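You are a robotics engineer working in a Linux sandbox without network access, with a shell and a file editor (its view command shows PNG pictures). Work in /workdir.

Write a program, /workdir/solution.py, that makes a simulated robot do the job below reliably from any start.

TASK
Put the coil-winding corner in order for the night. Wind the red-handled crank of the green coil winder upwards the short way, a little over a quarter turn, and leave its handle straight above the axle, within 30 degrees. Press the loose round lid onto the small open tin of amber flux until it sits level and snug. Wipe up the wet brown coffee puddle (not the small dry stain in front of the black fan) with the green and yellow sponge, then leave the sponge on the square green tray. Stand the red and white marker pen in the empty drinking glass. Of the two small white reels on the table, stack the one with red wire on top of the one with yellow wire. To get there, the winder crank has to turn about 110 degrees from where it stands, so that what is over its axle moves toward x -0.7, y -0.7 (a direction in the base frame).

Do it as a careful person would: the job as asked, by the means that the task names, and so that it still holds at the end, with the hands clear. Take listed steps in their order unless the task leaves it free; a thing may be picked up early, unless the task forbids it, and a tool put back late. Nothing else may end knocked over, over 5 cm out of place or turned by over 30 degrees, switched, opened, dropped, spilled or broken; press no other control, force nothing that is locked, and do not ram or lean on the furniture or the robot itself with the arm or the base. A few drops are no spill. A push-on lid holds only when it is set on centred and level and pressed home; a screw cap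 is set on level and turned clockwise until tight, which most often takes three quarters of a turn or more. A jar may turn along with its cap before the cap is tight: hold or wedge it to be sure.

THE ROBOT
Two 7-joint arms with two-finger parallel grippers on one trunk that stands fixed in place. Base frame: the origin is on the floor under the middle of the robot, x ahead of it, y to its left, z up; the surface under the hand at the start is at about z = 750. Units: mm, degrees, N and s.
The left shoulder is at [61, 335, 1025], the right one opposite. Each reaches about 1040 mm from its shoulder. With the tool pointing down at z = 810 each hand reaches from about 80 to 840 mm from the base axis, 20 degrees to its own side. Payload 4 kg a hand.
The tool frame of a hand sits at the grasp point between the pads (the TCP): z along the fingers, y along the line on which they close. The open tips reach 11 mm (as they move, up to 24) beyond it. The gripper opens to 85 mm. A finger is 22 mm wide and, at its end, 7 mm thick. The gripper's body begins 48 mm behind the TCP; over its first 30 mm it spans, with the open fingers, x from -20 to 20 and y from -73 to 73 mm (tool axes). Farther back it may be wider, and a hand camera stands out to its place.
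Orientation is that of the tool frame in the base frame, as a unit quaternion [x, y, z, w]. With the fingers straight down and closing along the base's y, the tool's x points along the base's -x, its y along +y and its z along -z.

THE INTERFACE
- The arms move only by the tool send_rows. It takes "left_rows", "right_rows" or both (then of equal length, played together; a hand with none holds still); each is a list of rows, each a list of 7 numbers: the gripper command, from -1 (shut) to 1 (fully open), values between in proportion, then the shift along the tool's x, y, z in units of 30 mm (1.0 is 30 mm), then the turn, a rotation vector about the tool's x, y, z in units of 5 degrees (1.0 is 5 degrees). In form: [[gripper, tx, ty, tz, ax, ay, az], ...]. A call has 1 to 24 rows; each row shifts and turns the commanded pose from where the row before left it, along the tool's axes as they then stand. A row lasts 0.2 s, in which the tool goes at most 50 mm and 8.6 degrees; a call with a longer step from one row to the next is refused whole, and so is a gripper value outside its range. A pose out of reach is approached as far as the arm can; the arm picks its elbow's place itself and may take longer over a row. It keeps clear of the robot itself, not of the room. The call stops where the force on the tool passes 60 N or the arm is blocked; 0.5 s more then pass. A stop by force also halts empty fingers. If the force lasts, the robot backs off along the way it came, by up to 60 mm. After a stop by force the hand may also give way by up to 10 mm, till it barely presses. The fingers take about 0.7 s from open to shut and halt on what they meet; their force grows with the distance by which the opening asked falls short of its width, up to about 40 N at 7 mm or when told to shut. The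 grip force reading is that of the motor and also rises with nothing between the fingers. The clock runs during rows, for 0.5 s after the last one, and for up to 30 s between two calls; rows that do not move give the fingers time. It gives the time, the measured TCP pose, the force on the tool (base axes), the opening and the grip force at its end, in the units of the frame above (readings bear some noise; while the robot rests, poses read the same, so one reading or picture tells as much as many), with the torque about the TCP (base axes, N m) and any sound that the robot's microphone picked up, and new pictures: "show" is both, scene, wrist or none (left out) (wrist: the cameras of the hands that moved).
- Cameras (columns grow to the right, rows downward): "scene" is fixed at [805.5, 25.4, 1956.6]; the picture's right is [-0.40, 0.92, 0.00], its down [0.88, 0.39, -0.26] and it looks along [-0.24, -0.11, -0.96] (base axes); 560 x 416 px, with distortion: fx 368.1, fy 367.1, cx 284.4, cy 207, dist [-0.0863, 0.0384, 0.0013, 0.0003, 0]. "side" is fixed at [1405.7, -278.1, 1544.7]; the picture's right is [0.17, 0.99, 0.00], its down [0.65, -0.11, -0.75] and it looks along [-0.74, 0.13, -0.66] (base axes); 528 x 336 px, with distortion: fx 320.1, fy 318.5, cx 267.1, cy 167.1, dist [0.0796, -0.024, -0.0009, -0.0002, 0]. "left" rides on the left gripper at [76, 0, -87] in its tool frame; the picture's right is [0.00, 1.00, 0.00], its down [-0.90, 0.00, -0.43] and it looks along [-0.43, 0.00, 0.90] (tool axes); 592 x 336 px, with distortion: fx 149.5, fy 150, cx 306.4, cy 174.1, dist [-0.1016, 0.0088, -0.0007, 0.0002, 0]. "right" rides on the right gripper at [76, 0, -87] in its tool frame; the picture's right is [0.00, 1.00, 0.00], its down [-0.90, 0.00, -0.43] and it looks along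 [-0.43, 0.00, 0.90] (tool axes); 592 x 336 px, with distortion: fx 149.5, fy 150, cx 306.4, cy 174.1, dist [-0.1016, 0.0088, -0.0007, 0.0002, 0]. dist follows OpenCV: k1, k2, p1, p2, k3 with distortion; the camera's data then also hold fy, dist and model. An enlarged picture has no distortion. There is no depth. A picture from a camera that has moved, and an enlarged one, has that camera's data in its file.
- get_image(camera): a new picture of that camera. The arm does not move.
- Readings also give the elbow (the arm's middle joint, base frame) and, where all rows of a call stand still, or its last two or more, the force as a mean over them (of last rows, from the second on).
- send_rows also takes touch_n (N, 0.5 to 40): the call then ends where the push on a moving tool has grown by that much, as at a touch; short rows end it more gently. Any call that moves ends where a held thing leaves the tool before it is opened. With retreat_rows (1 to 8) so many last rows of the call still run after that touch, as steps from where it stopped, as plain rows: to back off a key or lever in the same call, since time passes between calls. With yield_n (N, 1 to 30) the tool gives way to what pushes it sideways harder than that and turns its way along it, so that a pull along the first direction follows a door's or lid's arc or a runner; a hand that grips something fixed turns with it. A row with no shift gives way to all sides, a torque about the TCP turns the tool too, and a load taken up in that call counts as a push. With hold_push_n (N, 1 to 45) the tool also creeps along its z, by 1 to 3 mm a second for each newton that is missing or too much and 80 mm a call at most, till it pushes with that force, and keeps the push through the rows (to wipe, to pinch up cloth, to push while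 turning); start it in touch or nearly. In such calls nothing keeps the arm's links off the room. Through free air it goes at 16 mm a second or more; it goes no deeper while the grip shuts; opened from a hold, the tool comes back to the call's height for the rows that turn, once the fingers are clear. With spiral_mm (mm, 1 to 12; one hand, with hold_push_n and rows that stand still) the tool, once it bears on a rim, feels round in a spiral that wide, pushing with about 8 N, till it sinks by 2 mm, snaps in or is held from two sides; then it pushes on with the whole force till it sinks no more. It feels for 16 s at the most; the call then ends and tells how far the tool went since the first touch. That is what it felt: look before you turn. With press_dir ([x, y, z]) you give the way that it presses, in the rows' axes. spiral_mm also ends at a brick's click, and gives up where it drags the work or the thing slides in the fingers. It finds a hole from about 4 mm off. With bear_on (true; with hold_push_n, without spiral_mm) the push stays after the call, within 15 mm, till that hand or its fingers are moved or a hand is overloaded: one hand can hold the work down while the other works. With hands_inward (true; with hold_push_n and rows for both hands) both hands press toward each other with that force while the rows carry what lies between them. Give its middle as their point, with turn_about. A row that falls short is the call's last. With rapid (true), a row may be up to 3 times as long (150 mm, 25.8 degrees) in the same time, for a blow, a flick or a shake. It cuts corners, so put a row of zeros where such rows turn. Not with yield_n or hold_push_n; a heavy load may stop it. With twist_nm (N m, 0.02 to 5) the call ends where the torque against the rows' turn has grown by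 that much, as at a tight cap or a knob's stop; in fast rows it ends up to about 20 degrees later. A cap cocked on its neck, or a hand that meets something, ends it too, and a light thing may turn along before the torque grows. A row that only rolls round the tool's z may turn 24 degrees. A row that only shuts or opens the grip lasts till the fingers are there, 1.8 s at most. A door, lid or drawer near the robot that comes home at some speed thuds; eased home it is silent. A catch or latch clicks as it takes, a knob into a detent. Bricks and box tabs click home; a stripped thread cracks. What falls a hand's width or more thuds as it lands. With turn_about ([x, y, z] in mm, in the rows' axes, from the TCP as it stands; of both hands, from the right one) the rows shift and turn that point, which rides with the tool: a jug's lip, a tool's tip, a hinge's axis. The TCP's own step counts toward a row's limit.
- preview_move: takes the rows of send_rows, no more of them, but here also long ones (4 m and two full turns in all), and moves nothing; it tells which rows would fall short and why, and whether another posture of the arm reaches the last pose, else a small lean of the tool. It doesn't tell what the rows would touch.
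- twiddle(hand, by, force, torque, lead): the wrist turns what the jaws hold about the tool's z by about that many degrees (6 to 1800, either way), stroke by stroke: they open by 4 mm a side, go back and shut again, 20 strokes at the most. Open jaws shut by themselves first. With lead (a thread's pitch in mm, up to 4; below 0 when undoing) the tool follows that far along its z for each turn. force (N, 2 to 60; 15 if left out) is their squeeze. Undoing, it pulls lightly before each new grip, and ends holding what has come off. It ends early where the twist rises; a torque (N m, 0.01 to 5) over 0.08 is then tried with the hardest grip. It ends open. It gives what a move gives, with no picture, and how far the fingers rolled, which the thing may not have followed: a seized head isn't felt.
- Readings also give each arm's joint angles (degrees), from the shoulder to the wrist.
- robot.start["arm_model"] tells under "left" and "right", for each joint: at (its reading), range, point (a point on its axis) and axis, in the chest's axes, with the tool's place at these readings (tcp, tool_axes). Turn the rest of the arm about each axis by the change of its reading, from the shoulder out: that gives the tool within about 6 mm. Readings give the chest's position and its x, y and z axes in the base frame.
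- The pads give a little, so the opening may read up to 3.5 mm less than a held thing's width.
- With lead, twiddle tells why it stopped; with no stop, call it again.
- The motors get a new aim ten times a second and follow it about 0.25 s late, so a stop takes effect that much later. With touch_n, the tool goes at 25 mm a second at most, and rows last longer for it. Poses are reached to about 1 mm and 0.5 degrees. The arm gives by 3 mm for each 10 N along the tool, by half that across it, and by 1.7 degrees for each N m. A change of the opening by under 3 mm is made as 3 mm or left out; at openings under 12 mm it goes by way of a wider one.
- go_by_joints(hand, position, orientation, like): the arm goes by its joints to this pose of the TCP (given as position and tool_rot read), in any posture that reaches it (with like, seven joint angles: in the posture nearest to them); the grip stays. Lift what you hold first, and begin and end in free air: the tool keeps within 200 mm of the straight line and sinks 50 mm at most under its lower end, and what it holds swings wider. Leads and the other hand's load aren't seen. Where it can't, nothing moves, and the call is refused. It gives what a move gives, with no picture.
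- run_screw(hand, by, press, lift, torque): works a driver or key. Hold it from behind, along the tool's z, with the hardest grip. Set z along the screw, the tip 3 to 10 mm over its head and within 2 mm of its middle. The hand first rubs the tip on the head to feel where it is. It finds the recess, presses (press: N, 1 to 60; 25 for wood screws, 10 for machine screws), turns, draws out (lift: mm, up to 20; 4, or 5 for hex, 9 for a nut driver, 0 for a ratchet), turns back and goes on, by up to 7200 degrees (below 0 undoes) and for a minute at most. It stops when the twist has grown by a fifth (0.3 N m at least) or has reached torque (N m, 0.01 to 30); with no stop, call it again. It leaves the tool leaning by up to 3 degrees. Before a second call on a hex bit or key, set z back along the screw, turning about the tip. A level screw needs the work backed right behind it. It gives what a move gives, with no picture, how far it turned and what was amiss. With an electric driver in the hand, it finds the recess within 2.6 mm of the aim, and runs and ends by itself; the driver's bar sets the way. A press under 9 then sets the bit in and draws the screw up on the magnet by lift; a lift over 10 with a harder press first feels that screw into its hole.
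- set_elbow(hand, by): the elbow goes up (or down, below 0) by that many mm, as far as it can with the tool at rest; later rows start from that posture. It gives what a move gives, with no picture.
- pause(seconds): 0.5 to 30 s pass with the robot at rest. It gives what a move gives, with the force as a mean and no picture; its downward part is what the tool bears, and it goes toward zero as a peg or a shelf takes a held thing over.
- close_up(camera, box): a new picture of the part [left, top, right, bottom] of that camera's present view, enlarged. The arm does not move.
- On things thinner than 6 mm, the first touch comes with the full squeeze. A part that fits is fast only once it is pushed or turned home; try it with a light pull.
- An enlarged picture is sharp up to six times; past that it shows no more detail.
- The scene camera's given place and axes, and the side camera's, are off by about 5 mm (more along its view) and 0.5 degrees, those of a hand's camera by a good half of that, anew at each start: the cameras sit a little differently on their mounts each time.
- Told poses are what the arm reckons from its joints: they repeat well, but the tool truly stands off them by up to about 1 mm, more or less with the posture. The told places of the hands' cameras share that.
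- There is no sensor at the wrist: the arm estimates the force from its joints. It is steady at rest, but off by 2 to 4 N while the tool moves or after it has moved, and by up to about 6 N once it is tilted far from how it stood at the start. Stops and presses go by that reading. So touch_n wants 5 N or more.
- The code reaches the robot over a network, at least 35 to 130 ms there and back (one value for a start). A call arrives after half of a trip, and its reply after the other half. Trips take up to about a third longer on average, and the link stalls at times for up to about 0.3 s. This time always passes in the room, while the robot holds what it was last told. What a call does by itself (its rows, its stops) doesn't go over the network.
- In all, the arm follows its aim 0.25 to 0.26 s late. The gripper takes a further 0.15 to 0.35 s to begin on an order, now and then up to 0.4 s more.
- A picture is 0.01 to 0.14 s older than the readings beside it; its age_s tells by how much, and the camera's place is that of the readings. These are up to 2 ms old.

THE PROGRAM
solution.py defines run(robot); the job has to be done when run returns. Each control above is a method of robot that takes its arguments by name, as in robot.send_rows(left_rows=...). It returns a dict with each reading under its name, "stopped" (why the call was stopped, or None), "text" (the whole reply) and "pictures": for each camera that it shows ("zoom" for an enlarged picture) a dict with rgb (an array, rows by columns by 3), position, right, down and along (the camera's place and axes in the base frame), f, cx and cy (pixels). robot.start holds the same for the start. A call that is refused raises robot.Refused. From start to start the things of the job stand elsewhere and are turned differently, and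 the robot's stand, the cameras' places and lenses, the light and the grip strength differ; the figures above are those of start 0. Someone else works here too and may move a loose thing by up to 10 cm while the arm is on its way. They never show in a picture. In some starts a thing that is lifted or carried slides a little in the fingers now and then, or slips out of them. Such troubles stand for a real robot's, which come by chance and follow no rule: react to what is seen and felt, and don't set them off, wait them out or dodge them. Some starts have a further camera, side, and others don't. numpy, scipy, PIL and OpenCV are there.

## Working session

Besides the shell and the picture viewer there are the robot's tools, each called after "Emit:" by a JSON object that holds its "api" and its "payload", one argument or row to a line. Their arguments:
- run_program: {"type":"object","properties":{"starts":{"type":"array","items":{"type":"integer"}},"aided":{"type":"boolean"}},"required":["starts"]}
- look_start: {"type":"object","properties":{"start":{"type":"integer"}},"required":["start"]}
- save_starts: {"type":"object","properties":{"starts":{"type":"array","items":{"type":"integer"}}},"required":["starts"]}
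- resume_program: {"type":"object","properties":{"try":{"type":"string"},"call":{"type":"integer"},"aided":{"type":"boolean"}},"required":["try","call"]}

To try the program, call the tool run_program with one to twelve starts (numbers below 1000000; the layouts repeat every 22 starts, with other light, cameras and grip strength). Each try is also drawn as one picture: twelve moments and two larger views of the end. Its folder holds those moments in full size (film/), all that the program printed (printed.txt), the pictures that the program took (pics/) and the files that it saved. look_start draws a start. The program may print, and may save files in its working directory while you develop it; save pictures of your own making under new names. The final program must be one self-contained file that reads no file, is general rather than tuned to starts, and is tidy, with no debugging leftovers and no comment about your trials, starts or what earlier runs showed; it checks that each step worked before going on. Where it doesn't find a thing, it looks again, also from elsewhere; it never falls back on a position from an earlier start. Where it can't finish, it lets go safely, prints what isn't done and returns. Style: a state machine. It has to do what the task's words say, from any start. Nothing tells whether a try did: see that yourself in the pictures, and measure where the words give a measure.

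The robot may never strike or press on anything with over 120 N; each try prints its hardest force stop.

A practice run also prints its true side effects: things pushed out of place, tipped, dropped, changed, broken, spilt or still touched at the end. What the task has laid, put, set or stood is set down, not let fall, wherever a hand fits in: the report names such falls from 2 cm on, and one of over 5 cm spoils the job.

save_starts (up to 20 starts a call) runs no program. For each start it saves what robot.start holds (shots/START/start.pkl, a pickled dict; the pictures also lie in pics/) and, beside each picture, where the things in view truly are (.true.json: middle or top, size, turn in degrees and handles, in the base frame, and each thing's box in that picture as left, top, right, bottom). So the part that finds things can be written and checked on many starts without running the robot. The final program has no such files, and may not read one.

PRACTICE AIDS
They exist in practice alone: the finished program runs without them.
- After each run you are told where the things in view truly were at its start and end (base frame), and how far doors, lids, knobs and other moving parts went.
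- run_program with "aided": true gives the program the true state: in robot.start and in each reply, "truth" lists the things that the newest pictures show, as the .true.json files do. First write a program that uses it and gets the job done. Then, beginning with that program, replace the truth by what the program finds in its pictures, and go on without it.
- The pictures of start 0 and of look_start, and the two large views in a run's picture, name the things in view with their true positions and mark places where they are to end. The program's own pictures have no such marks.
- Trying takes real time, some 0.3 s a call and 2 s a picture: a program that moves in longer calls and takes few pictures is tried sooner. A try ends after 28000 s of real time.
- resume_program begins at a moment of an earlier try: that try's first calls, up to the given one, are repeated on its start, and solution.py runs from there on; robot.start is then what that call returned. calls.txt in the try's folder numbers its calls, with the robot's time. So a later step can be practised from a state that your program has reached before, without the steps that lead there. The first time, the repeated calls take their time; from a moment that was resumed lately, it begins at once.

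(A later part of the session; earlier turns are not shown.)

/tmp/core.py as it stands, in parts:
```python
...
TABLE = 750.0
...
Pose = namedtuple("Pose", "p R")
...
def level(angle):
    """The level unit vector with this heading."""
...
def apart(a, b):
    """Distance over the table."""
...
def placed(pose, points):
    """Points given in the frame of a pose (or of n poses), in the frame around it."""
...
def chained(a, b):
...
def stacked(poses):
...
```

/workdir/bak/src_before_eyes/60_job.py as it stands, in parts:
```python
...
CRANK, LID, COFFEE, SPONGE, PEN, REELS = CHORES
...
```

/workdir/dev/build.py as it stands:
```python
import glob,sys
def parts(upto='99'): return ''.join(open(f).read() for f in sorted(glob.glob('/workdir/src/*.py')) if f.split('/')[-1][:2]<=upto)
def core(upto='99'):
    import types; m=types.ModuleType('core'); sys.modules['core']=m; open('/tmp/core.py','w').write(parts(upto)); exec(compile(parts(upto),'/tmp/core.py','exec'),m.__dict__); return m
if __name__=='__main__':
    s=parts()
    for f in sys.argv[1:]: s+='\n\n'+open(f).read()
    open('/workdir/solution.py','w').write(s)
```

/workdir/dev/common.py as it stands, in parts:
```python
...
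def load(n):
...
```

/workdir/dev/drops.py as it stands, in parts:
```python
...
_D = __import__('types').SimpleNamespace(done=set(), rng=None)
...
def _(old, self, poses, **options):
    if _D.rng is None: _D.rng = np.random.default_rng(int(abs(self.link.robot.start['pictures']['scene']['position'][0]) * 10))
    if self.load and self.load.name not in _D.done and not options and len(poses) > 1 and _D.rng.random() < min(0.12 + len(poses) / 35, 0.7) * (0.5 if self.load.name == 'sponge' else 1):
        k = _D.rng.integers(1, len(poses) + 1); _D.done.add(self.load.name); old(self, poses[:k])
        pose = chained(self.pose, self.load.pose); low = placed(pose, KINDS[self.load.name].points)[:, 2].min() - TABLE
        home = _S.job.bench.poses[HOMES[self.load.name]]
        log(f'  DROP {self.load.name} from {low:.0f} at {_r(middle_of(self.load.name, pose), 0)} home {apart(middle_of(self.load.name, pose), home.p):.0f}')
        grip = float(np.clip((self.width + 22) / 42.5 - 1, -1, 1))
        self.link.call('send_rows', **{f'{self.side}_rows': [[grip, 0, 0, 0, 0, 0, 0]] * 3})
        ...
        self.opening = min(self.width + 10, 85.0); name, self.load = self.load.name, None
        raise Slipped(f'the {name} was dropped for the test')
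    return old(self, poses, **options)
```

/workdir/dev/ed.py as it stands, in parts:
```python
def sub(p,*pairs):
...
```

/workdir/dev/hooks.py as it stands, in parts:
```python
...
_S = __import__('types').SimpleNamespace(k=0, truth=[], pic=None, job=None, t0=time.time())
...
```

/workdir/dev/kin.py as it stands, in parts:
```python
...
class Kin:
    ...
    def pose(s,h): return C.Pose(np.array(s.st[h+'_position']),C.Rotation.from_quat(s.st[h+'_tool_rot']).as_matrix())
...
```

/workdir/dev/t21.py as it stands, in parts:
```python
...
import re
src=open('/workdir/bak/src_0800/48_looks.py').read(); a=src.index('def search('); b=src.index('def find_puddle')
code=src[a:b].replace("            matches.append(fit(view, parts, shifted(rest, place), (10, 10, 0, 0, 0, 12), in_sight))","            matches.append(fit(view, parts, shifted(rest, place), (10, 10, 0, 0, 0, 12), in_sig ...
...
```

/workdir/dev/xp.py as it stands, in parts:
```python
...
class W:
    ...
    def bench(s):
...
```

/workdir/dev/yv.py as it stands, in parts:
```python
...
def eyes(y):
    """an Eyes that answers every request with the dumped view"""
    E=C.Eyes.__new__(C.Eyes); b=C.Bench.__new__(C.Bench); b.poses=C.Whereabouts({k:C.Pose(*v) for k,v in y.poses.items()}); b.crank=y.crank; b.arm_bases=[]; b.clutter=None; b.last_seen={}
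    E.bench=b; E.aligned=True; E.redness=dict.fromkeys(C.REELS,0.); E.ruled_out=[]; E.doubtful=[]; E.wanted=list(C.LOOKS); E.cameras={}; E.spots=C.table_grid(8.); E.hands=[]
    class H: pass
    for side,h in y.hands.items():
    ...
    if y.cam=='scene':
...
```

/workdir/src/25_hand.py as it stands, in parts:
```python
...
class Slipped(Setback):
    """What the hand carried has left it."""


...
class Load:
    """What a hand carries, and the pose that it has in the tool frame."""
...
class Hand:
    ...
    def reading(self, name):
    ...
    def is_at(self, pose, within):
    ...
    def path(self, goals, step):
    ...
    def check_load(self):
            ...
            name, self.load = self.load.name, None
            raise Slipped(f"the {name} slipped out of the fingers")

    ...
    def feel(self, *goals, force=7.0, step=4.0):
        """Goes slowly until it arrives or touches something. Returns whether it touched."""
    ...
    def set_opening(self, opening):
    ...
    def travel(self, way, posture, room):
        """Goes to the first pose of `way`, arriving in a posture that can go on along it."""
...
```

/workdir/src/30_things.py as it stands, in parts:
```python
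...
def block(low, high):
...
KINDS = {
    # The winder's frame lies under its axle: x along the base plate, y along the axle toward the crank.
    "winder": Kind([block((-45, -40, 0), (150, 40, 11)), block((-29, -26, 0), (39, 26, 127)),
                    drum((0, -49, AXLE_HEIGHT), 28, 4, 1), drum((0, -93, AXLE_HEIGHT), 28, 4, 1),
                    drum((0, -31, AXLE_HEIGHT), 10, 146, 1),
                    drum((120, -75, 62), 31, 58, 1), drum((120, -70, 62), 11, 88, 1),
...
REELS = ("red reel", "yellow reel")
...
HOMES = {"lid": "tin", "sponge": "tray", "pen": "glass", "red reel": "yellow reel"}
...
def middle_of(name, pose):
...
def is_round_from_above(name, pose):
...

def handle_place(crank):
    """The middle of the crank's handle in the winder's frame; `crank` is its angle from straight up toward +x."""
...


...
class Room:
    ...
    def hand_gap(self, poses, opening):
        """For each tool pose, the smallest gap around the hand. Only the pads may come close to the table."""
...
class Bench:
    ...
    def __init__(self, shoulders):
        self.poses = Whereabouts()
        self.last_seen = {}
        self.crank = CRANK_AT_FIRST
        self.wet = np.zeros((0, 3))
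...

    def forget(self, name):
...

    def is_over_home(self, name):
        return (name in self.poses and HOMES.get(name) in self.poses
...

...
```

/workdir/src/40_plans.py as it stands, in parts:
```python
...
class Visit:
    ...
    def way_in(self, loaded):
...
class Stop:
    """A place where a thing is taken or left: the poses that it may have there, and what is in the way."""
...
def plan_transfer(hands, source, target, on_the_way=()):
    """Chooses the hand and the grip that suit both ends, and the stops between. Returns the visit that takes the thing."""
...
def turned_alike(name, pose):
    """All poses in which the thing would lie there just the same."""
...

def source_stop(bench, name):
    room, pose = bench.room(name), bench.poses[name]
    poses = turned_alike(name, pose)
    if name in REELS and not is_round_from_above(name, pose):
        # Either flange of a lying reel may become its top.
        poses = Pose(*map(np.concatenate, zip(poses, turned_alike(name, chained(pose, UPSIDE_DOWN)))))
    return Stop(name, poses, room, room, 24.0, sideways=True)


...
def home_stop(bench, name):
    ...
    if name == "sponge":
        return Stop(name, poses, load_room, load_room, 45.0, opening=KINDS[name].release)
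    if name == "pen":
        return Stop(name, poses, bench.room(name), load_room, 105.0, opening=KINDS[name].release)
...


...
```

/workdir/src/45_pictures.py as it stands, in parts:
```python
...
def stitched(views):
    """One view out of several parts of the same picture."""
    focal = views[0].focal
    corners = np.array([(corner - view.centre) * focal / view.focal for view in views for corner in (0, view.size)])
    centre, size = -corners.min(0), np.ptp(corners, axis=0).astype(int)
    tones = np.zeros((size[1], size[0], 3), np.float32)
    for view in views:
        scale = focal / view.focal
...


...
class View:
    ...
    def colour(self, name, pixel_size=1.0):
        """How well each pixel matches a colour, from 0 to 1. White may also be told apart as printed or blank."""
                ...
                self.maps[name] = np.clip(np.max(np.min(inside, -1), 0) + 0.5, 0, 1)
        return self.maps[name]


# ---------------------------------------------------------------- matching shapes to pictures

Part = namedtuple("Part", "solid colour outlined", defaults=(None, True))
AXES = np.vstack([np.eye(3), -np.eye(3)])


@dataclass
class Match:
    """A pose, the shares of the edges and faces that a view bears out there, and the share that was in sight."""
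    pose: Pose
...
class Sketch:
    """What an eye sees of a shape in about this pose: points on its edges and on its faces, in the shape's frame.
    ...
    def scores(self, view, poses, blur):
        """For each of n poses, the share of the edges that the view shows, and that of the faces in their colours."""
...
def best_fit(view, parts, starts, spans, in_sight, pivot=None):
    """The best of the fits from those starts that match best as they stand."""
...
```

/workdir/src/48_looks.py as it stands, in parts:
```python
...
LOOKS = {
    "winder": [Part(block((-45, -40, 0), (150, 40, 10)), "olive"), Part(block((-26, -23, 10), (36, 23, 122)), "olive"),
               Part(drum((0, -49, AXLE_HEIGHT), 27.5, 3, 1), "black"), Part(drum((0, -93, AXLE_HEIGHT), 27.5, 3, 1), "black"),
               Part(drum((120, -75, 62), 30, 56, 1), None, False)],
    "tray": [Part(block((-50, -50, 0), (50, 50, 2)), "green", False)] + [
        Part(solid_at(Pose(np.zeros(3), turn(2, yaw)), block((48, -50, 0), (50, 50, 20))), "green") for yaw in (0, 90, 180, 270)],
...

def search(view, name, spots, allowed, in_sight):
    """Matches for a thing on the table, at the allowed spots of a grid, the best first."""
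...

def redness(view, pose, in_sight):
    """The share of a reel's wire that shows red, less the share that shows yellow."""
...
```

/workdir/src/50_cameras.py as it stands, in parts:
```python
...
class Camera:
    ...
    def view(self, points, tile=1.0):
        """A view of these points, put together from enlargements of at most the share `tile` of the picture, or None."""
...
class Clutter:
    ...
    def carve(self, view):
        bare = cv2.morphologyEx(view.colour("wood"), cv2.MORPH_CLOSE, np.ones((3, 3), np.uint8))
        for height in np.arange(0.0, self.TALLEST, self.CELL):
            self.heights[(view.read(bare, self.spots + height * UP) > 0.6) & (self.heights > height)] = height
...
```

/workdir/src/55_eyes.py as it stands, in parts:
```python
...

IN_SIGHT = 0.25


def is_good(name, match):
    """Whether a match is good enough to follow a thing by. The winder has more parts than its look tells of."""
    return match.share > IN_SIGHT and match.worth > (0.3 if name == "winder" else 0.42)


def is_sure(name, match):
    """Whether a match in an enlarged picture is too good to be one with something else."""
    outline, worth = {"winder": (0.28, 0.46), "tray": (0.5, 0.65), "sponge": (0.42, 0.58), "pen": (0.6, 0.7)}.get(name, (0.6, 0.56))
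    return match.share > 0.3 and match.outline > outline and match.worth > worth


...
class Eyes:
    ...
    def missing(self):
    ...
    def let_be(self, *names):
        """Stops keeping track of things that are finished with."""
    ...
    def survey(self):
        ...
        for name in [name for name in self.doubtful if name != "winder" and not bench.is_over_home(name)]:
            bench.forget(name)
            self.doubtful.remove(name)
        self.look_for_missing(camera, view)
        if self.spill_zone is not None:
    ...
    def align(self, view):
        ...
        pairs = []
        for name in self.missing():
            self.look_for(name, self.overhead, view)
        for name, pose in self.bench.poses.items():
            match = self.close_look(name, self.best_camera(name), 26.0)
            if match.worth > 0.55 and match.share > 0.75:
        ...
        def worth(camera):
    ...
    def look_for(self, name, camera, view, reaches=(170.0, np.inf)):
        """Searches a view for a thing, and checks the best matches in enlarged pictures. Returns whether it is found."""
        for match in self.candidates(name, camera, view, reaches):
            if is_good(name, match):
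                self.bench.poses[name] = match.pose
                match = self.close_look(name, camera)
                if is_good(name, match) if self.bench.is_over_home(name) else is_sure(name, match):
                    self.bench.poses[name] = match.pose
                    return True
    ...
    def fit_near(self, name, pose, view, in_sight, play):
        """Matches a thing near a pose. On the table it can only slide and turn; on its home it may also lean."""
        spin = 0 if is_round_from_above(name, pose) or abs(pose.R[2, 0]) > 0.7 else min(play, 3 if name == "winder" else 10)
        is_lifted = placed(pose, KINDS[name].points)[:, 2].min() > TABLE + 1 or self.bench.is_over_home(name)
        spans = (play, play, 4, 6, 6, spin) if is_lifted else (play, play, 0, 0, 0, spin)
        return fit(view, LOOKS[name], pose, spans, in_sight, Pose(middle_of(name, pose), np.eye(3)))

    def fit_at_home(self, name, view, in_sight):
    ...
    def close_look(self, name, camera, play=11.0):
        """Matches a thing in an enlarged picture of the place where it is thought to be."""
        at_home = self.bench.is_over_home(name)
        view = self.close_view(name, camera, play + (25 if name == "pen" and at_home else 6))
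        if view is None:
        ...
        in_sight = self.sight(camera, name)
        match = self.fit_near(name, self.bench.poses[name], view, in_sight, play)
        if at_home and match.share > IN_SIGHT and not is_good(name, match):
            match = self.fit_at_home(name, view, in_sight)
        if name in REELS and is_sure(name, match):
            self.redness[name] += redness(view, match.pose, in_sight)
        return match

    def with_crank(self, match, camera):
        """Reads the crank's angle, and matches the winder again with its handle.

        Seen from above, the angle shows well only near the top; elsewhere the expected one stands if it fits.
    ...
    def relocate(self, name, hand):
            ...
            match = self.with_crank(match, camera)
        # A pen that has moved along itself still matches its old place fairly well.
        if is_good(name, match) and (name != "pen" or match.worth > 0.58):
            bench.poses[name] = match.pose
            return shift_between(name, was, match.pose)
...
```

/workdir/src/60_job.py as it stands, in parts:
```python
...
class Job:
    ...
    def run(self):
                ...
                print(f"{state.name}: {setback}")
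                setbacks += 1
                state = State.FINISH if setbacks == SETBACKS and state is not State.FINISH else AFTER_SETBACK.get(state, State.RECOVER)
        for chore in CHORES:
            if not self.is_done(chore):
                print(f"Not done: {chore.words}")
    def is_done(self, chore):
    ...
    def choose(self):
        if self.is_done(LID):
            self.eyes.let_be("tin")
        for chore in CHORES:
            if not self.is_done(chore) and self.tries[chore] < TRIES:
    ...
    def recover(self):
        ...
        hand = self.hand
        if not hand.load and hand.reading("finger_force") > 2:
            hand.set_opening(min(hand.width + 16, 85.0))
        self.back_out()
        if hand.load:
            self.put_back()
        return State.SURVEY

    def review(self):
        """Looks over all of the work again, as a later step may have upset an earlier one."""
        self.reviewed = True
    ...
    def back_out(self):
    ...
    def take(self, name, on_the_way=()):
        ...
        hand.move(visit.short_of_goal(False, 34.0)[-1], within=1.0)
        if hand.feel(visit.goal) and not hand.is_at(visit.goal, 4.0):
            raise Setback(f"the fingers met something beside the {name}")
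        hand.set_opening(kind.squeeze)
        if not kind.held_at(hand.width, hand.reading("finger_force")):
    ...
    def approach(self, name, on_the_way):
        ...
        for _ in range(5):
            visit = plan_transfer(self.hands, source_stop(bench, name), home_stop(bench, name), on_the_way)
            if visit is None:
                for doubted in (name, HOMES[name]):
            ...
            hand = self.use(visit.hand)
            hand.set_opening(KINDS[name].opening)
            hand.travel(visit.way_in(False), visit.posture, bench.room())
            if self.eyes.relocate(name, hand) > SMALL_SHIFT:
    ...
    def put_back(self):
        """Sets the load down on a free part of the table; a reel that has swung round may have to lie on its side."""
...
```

```bash
cd /workdir/dev; cp -r ../src ../bak/src_1030; python3 - <<'EOF'
from ed import sub
sub('45_pictures.py',
('''    """One view out of several parts of the same picture."""
''','''    """One view out of several parts of the same picture. Gaps are a blue that nothing is taken for."""
'''),
('''    tones = np.zeros((size[1], size[0], 3), np.float32)
''','''    tones = np.tile(np.float32([0, 1, 0]), (size[1], size[0], 1))
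'''),
('''        return self.maps[name]


# ----''','''        return self.maps[name]

    def bare_table(self):
        """The pixels in wide stretches of wood. Pale things have wood-coloured patches too, but edges enclose those."""
        square = np.ones((3, 3), np.uint8)
        wood = cv2.morphologyEx(self.colour("wood"), cv2.MORPH_CLOSE, square) > 0.6
        stretches, _ = ndimage.label(ndimage.binary_erosion(wood & (np.abs(self.edges) < 0.85), square))
        wide = np.bincount(stretches.ravel()) * ((self.camera.p[2] - TABLE) / self.focal) ** 2 > 600
        return np.float32(wood & ndimage.binary_dilation(wide[stretches] & (stretches > 0), square, 2))


# ----'''))
sub('50_cameras.py',('''        bare = cv2.morphologyEx(view.colour("wood"), cv2.MORPH_CLOSE, np.ones((3, 3), np.uint8))
''','''        bare = view.bare_table()
'''))
sub('48_looks.py',
('''def search(view, name''','''def tumbled_poses(name, pose, eye):
    """Poses that look much like this flat one from an eye: leaning on something, or lying on top of it."""
    kind, middle = KINDS[name], middle_of(name, pose)
    leans = [(lean * level(side), 0) for lean in (12, 24, 36) for side in range(0, 360, 45)]
    poses = []
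    for lean, height in leans + [(np.zeros(3), height) for height in (10, 20, 32, 45, 60, 75, 92)]:
        R = Rotation.from_rotvec(lean, degrees=True).as_matrix() @ pose.R
        z = TABLE + height - ((kind.points - kind.middle) @ R[2]).min()
        poses.append(Pose(middle + (eye - middle) * (z - middle[2]) / (eye[2] - middle[2]) - R @ kind.middle, R))
    return poses


def search(view, name'''),
('''def redness(view''','''def shows_long_edges(view, pose, in_sight):
    """Whether both long edges of the sponge's top show. The bare tray has edges for all of its sides but one."""
    sketches = [Sketch([Part(block((-40, y, 32), (40, y, 32)))], pose, view.camera.p, in_sight) for y in (-31.5, 31.5)]
    return all(sketch.scores(view, stacked([pose]), 1.5)[0] > 0.4 for sketch in sketches if len(sketch.edges) > 4)


def redness(view'''))
sub('55_eyes.py',
('''    """Whether a match is good enough to follow a thing by. The winder has more parts than its look tells of."""
    return match.share > IN_SIGHT and match.worth > (0.3 if name == "winder" else 0.42)
''','''    """Whether a match is good enough to follow a thing by. But for its print, the lid is much like the open tin."""
    return match.share > IN_SIGHT and match.worth > BARS[name].good and (name != "lid" or match.colour > 0.5)
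'''),
('''    outline, worth = {"winder": (0.28, 0.46), "tray": (0.5, 0.65), "sponge": (0.42, 0.58), "pen": (0.6, 0.7)}.get(name, (0.6, 0.56))
    return match.share > 0.3 and match.outline > outline and match.worth > worth
''','''    return is_good(name, match) and match.worth > BARS[name].sure and match.outline > BARS[name].sure_outline
'''),
('''IN_SIGHT = 0.25
''','''IN_SIGHT = 0.25
# What a match must be worth. The winder has more parts than its look tells of, and the sponge has soft edges;
# a pen that has moved along itself still matches its old place fairly well.
Bars = namedtuple("Bars", "good sure sure_outline")
BARS = dict.fromkeys(LOOKS, Bars(0.42, 0.6, 0.6)) | dict.fromkeys(REELS, Bars(0.48, 0.56, 0.6)) | {
    "winder": Bars(0.3, 0.46, 0.28), "tray": Bars(0.42, 0.65, 0.5), "sponge": Bars(0.42, 0.58, 0.42), "pen": Bars(0.58, 0.7, 0.6)}
'''),
('''        for name in self.missing():
            self.look_for(name, camera, view)
        if self.spill_zone''','''        for name in self.missing():
            if self.look_for(name, camera, view) and self.bench.is_over_home(name):
                self.doubtful.append(name)
        if self.spill_zone'''),
('''                if is_good(name, match) if self.bench.is_over_home(name) else is_sure(name, match):
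''','''                if is_sure(name, match):
'''),
('''        spin = 0 if is_round_from_above(name, pose) or abs(pose.R[2, 0]) > 0.7 else min(play, 3 if name == "winder" else 10)
        is_lifted = placed(pose, KINDS[name].points)[:, 2].min() > TABLE + 1 or self.bench.is_over_home(name)
        spans = (play, play, 4, 6, 6, spin) if is_lifted else (play, play, 0, 0, 0, spin)
''','''        spin = 0 if is_round_from_above(name, pose) or abs(pose.R[2, 0]) > 0.7 else min(play, 3 if name == "winder" else 10)
        spans = (play, play, 0, 0, 0, spin) if lies_flat(name, pose) else (play, play, 4, 6, 6, spin)
'''),
('''On the table it can only slide and turn; on its home it may also lean."""''','''Flat on the table it can only slide and turn; otherwise it may also lean."""'''),
('''            match = self.fit_at_home(name, view, in_sight)
        if name in REELS and is_sure''','''            match = self.fit_at_home(name, view, in_sight)
        if name in bench.dropped and match.share > IN_SIGHT and match.outline < 0.75:
            starts = tumbled_poses(name, bench.poses[name], camera.pose.p)
            other = best_fit(view, LOOKS[name], starts, (10, 10, 6, 9, 9, 10), in_sight)
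            match = other if other.worth > match.worth + 0.08 else match
        if name == "sponge" and at_home and is_good(name, match) and not shows_long_edges(view, match.pose, in_sight):
            return Match(match.pose, share=match.share)
        if name in REELS and is_sure'''),
('''        at_home = self.bench.is_over_home(name)
''','''        bench, at_home = self.bench, self.bench.is_over_home(name)
'''),
('''self.fit_near(name, self.bench.poses[name], view, in_sight, play)''','''self.fit_near(name, bench.poses[name], view, in_sight, play)'''),
('''        # A pen that has moved along itself still matches its old place fairly well.
        if is_good(name, match) and (name != "pen" or match.worth > 0.58):
''','''        if is_good(name, match):
'''),
)
sub('30_things.py',
('''def handle_place(crank):''','''def lies_flat(name, pose):
    return abs(placed(pose, KINDS[name].points)[:, 2].min() - TABLE) < 0.8 and np.abs(pose.R[2]).max() > 0.99999


def handle_place(crank):'''),
('''        self.last_seen = {}
''','''        self.last_seen, self.dropped = {}, set()
'''),
('''    def is_over_home(self, name):''','''    def note_slip(self, slip):
        self.last_seen[slip.name] = slip.place
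        self.dropped.add(slip.name)

    def is_over_home(self, name):'''))
sub('25_hand.py',
('''    """What the hand carried has left it."""
''','''    """What the hand carried has left it, near this place."""

    def __init__(self, name, place):
        super().__init__(f"the {name} slipped out of the fingers")
        self.name, self.place = name, place
'''),
('''            raise Slipped(f"the {name} slipped out of the fingers")''','''            raise Slipped(name, self.pose.p)'''))
sub('40_plans.py',
('''    room, pose = bench.room(name), bench.poses[name]
    poses = turned_alike(name, pose)
''','''    room, pose = bench.room(name), bench.poses[name]
    poses = turned_alike(name, pose)
    if name == "sponge" and bench.is_over_home(name):
        return in_tray(bench, poses)
'''),
('''def source_stop(bench, name):''','''def in_tray(bench, poses):
    """A stop for the sponge. The fingers fit between it and the tray's wall if they are only a little open."""
    room = bench.room("sponge", "tray")
    return Stop("sponge", poses, room, room, 45.0, opening=KINDS["sponge"].release)


def source_stop(bench, name):'''),
('''        return Stop(name, poses, load_room, load_room, 45.0, opening=KINDS[name].release)
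''','''        return in_tray(bench, poses)
'''))
sub('60_job.py',
('''                setbacks += 1
''','''                setbacks += 1
                if isinstance(setback, Slipped):
                    self.bench.note_slip(setback)
'''),
('''        if self.is_done(LID):
            self.eyes.let_be("tin")
''','''        if self.is_done(LID):
            self.eyes.let_be("lid", "tin")
'''),
('''        if not hand.load and hand.reading("finger_force") > 2:
            hand.set_opening(min(hand.width + 16, 85.0))
        self.back_out()
        if hand.load:
            self.put_back()
''','''        if not hand.load and hand.reading("finger_force") > 2:
            hand.set_opening(min(hand.width + 16, 85.0))
        self.back_out()
        if hand.load:
            self.put_back()
        elif self.bench.room().hand_gap(hand.pose, 85.0) > 3:
            # What has slipped may still cling to the fingers, and must not be carried off.
            hand.set_opening(85.0)
'''),
('''        if hand.feel(visit.goal) and not hand.is_at(visit.goal, 4.0):
''','''        if hand.feel(visit.goal) and not hand.is_at(visit.goal, 4.0):
            hand.dead_ends.append(visit.posture)
'''),
('''            visit = plan_transfer(self.hands, source_stop(bench, name), home_stop(bench, name), on_the_way)
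''','''            source = source_stop(bench, name)
            visit = plan_transfer(self.hands, source, home_stop(bench, name), on_the_way)
'''),
('''            hand.set_opening(KINDS[name].opening)
            hand.travel(visit.way_in(False)''','''            hand.set_opening(source.opening)
            hand.travel(visit.way_in(False)'''),
('''        bench.forget(name)
        hand.load = Load(''','''        bench.forget(name)
        bench.dropped.discard(name)
        hand.load = Load('''),
)
sub('../dev/drops.py',("raise Slipped(f'the {name} was dropped for the test')","raise Slipped(name, self.pose.p)"),
("(self.width + 22)","(self.width + (39 if self.load.name == 'sponge' else 22))"),
("_D.rng.random() < min(0.12 + len(poses) / 35, 0.7) * (0.5 if self.load.name == 'sponge' else 1):","(near := [i for i, p in enumerate(poses) if 15 < apart(middle_of(self.load.name, chained(p, self.load.pose)), _S.job.bench.poses[HOMES[self.load.name]].p) < 65]):"),
("k = _D.rng.integers(1, len(poses) + 1)","k = _D.rng.choice(near) + 1"))
sub('../dev/yv.py',("b.last_seen={}","b.last_seen={}; b.dropped=set()"))
EOF
python3 build.py hooks.py drops.py; python3 -c "import sys; sys.path.insert(0,'/workdir'); import solution"; python3 kin.py 0 2>&1 | tail -3 | cut -c1-250; grep -n "def hidden_by_hand" -A5 ../src/40_plans.py | head -3
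```

```text
0 t182 cpu48 lid:r p-0 r0 c0 g40 | spo:r p-0 r0 c0 g20 | pen:r p-15 r0 c1 g27 | red:r p10 r0 c0 g48 [57, 62, 191, 88]
292:def hidden_by_hand(eye, points, opening, load):
293-    """Which points (tool frame) the fingers, or what they hold, hide from the hand's camera at `eye`."""
294-    balls = hand_balls(opening) + [0, 0, 0, 1]
```

```bash
cd /workdir; ls; ls dev src; wc -l src/*.py
```

```text
bak
dev
pics
runs
shots
solution.py
src
start0
view
dev:
__pycache__
build.py
cl.py
collect.py
common.py
data.py
drops.py
ed.py
hooks.py
js.py
kall.sh
kin.py
lay.py
lg.sh
mosaic.py
probe.py
pv.py
rect.py
st1.py
st2.py
stub.py
t1.py
t10.py
t11.py
t12.py
t13.py
t14.py
t15.py
t16.py
t17.py
t18.py
t19.py
t2.py
t20.py
t21.py
t22.py
t23.py
t24.py
t25.py
t26.py
t27.py
t28.py
t3.py
t4.py
t5.py
t6.py
t7.py
t8.py
t9.py
t_plan.py
tagsheet.py
truth.py
xp.py
xp2.py
yv.py
zs.py

src:
00_head.py
10_geometry.py
20_arm.py
25_hand.py
30_things.py
40_plans.py
45_pictures.py
48_looks.py
50_cameras.py
55_eyes.py
60_job.py
    15 src/00_head.py
   109 src/10_geometry.py
    86 src/20_arm.py
   277 src/25_hand.py
   255 src/30_things.py
   326 src/40_plans.py
   274 src/45_pictures.py
   128 src/48_looks.py
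   111 src/50_cameras.py
   288 src/55_eyes.py
   429 src/60_job.py
  2298 total
```

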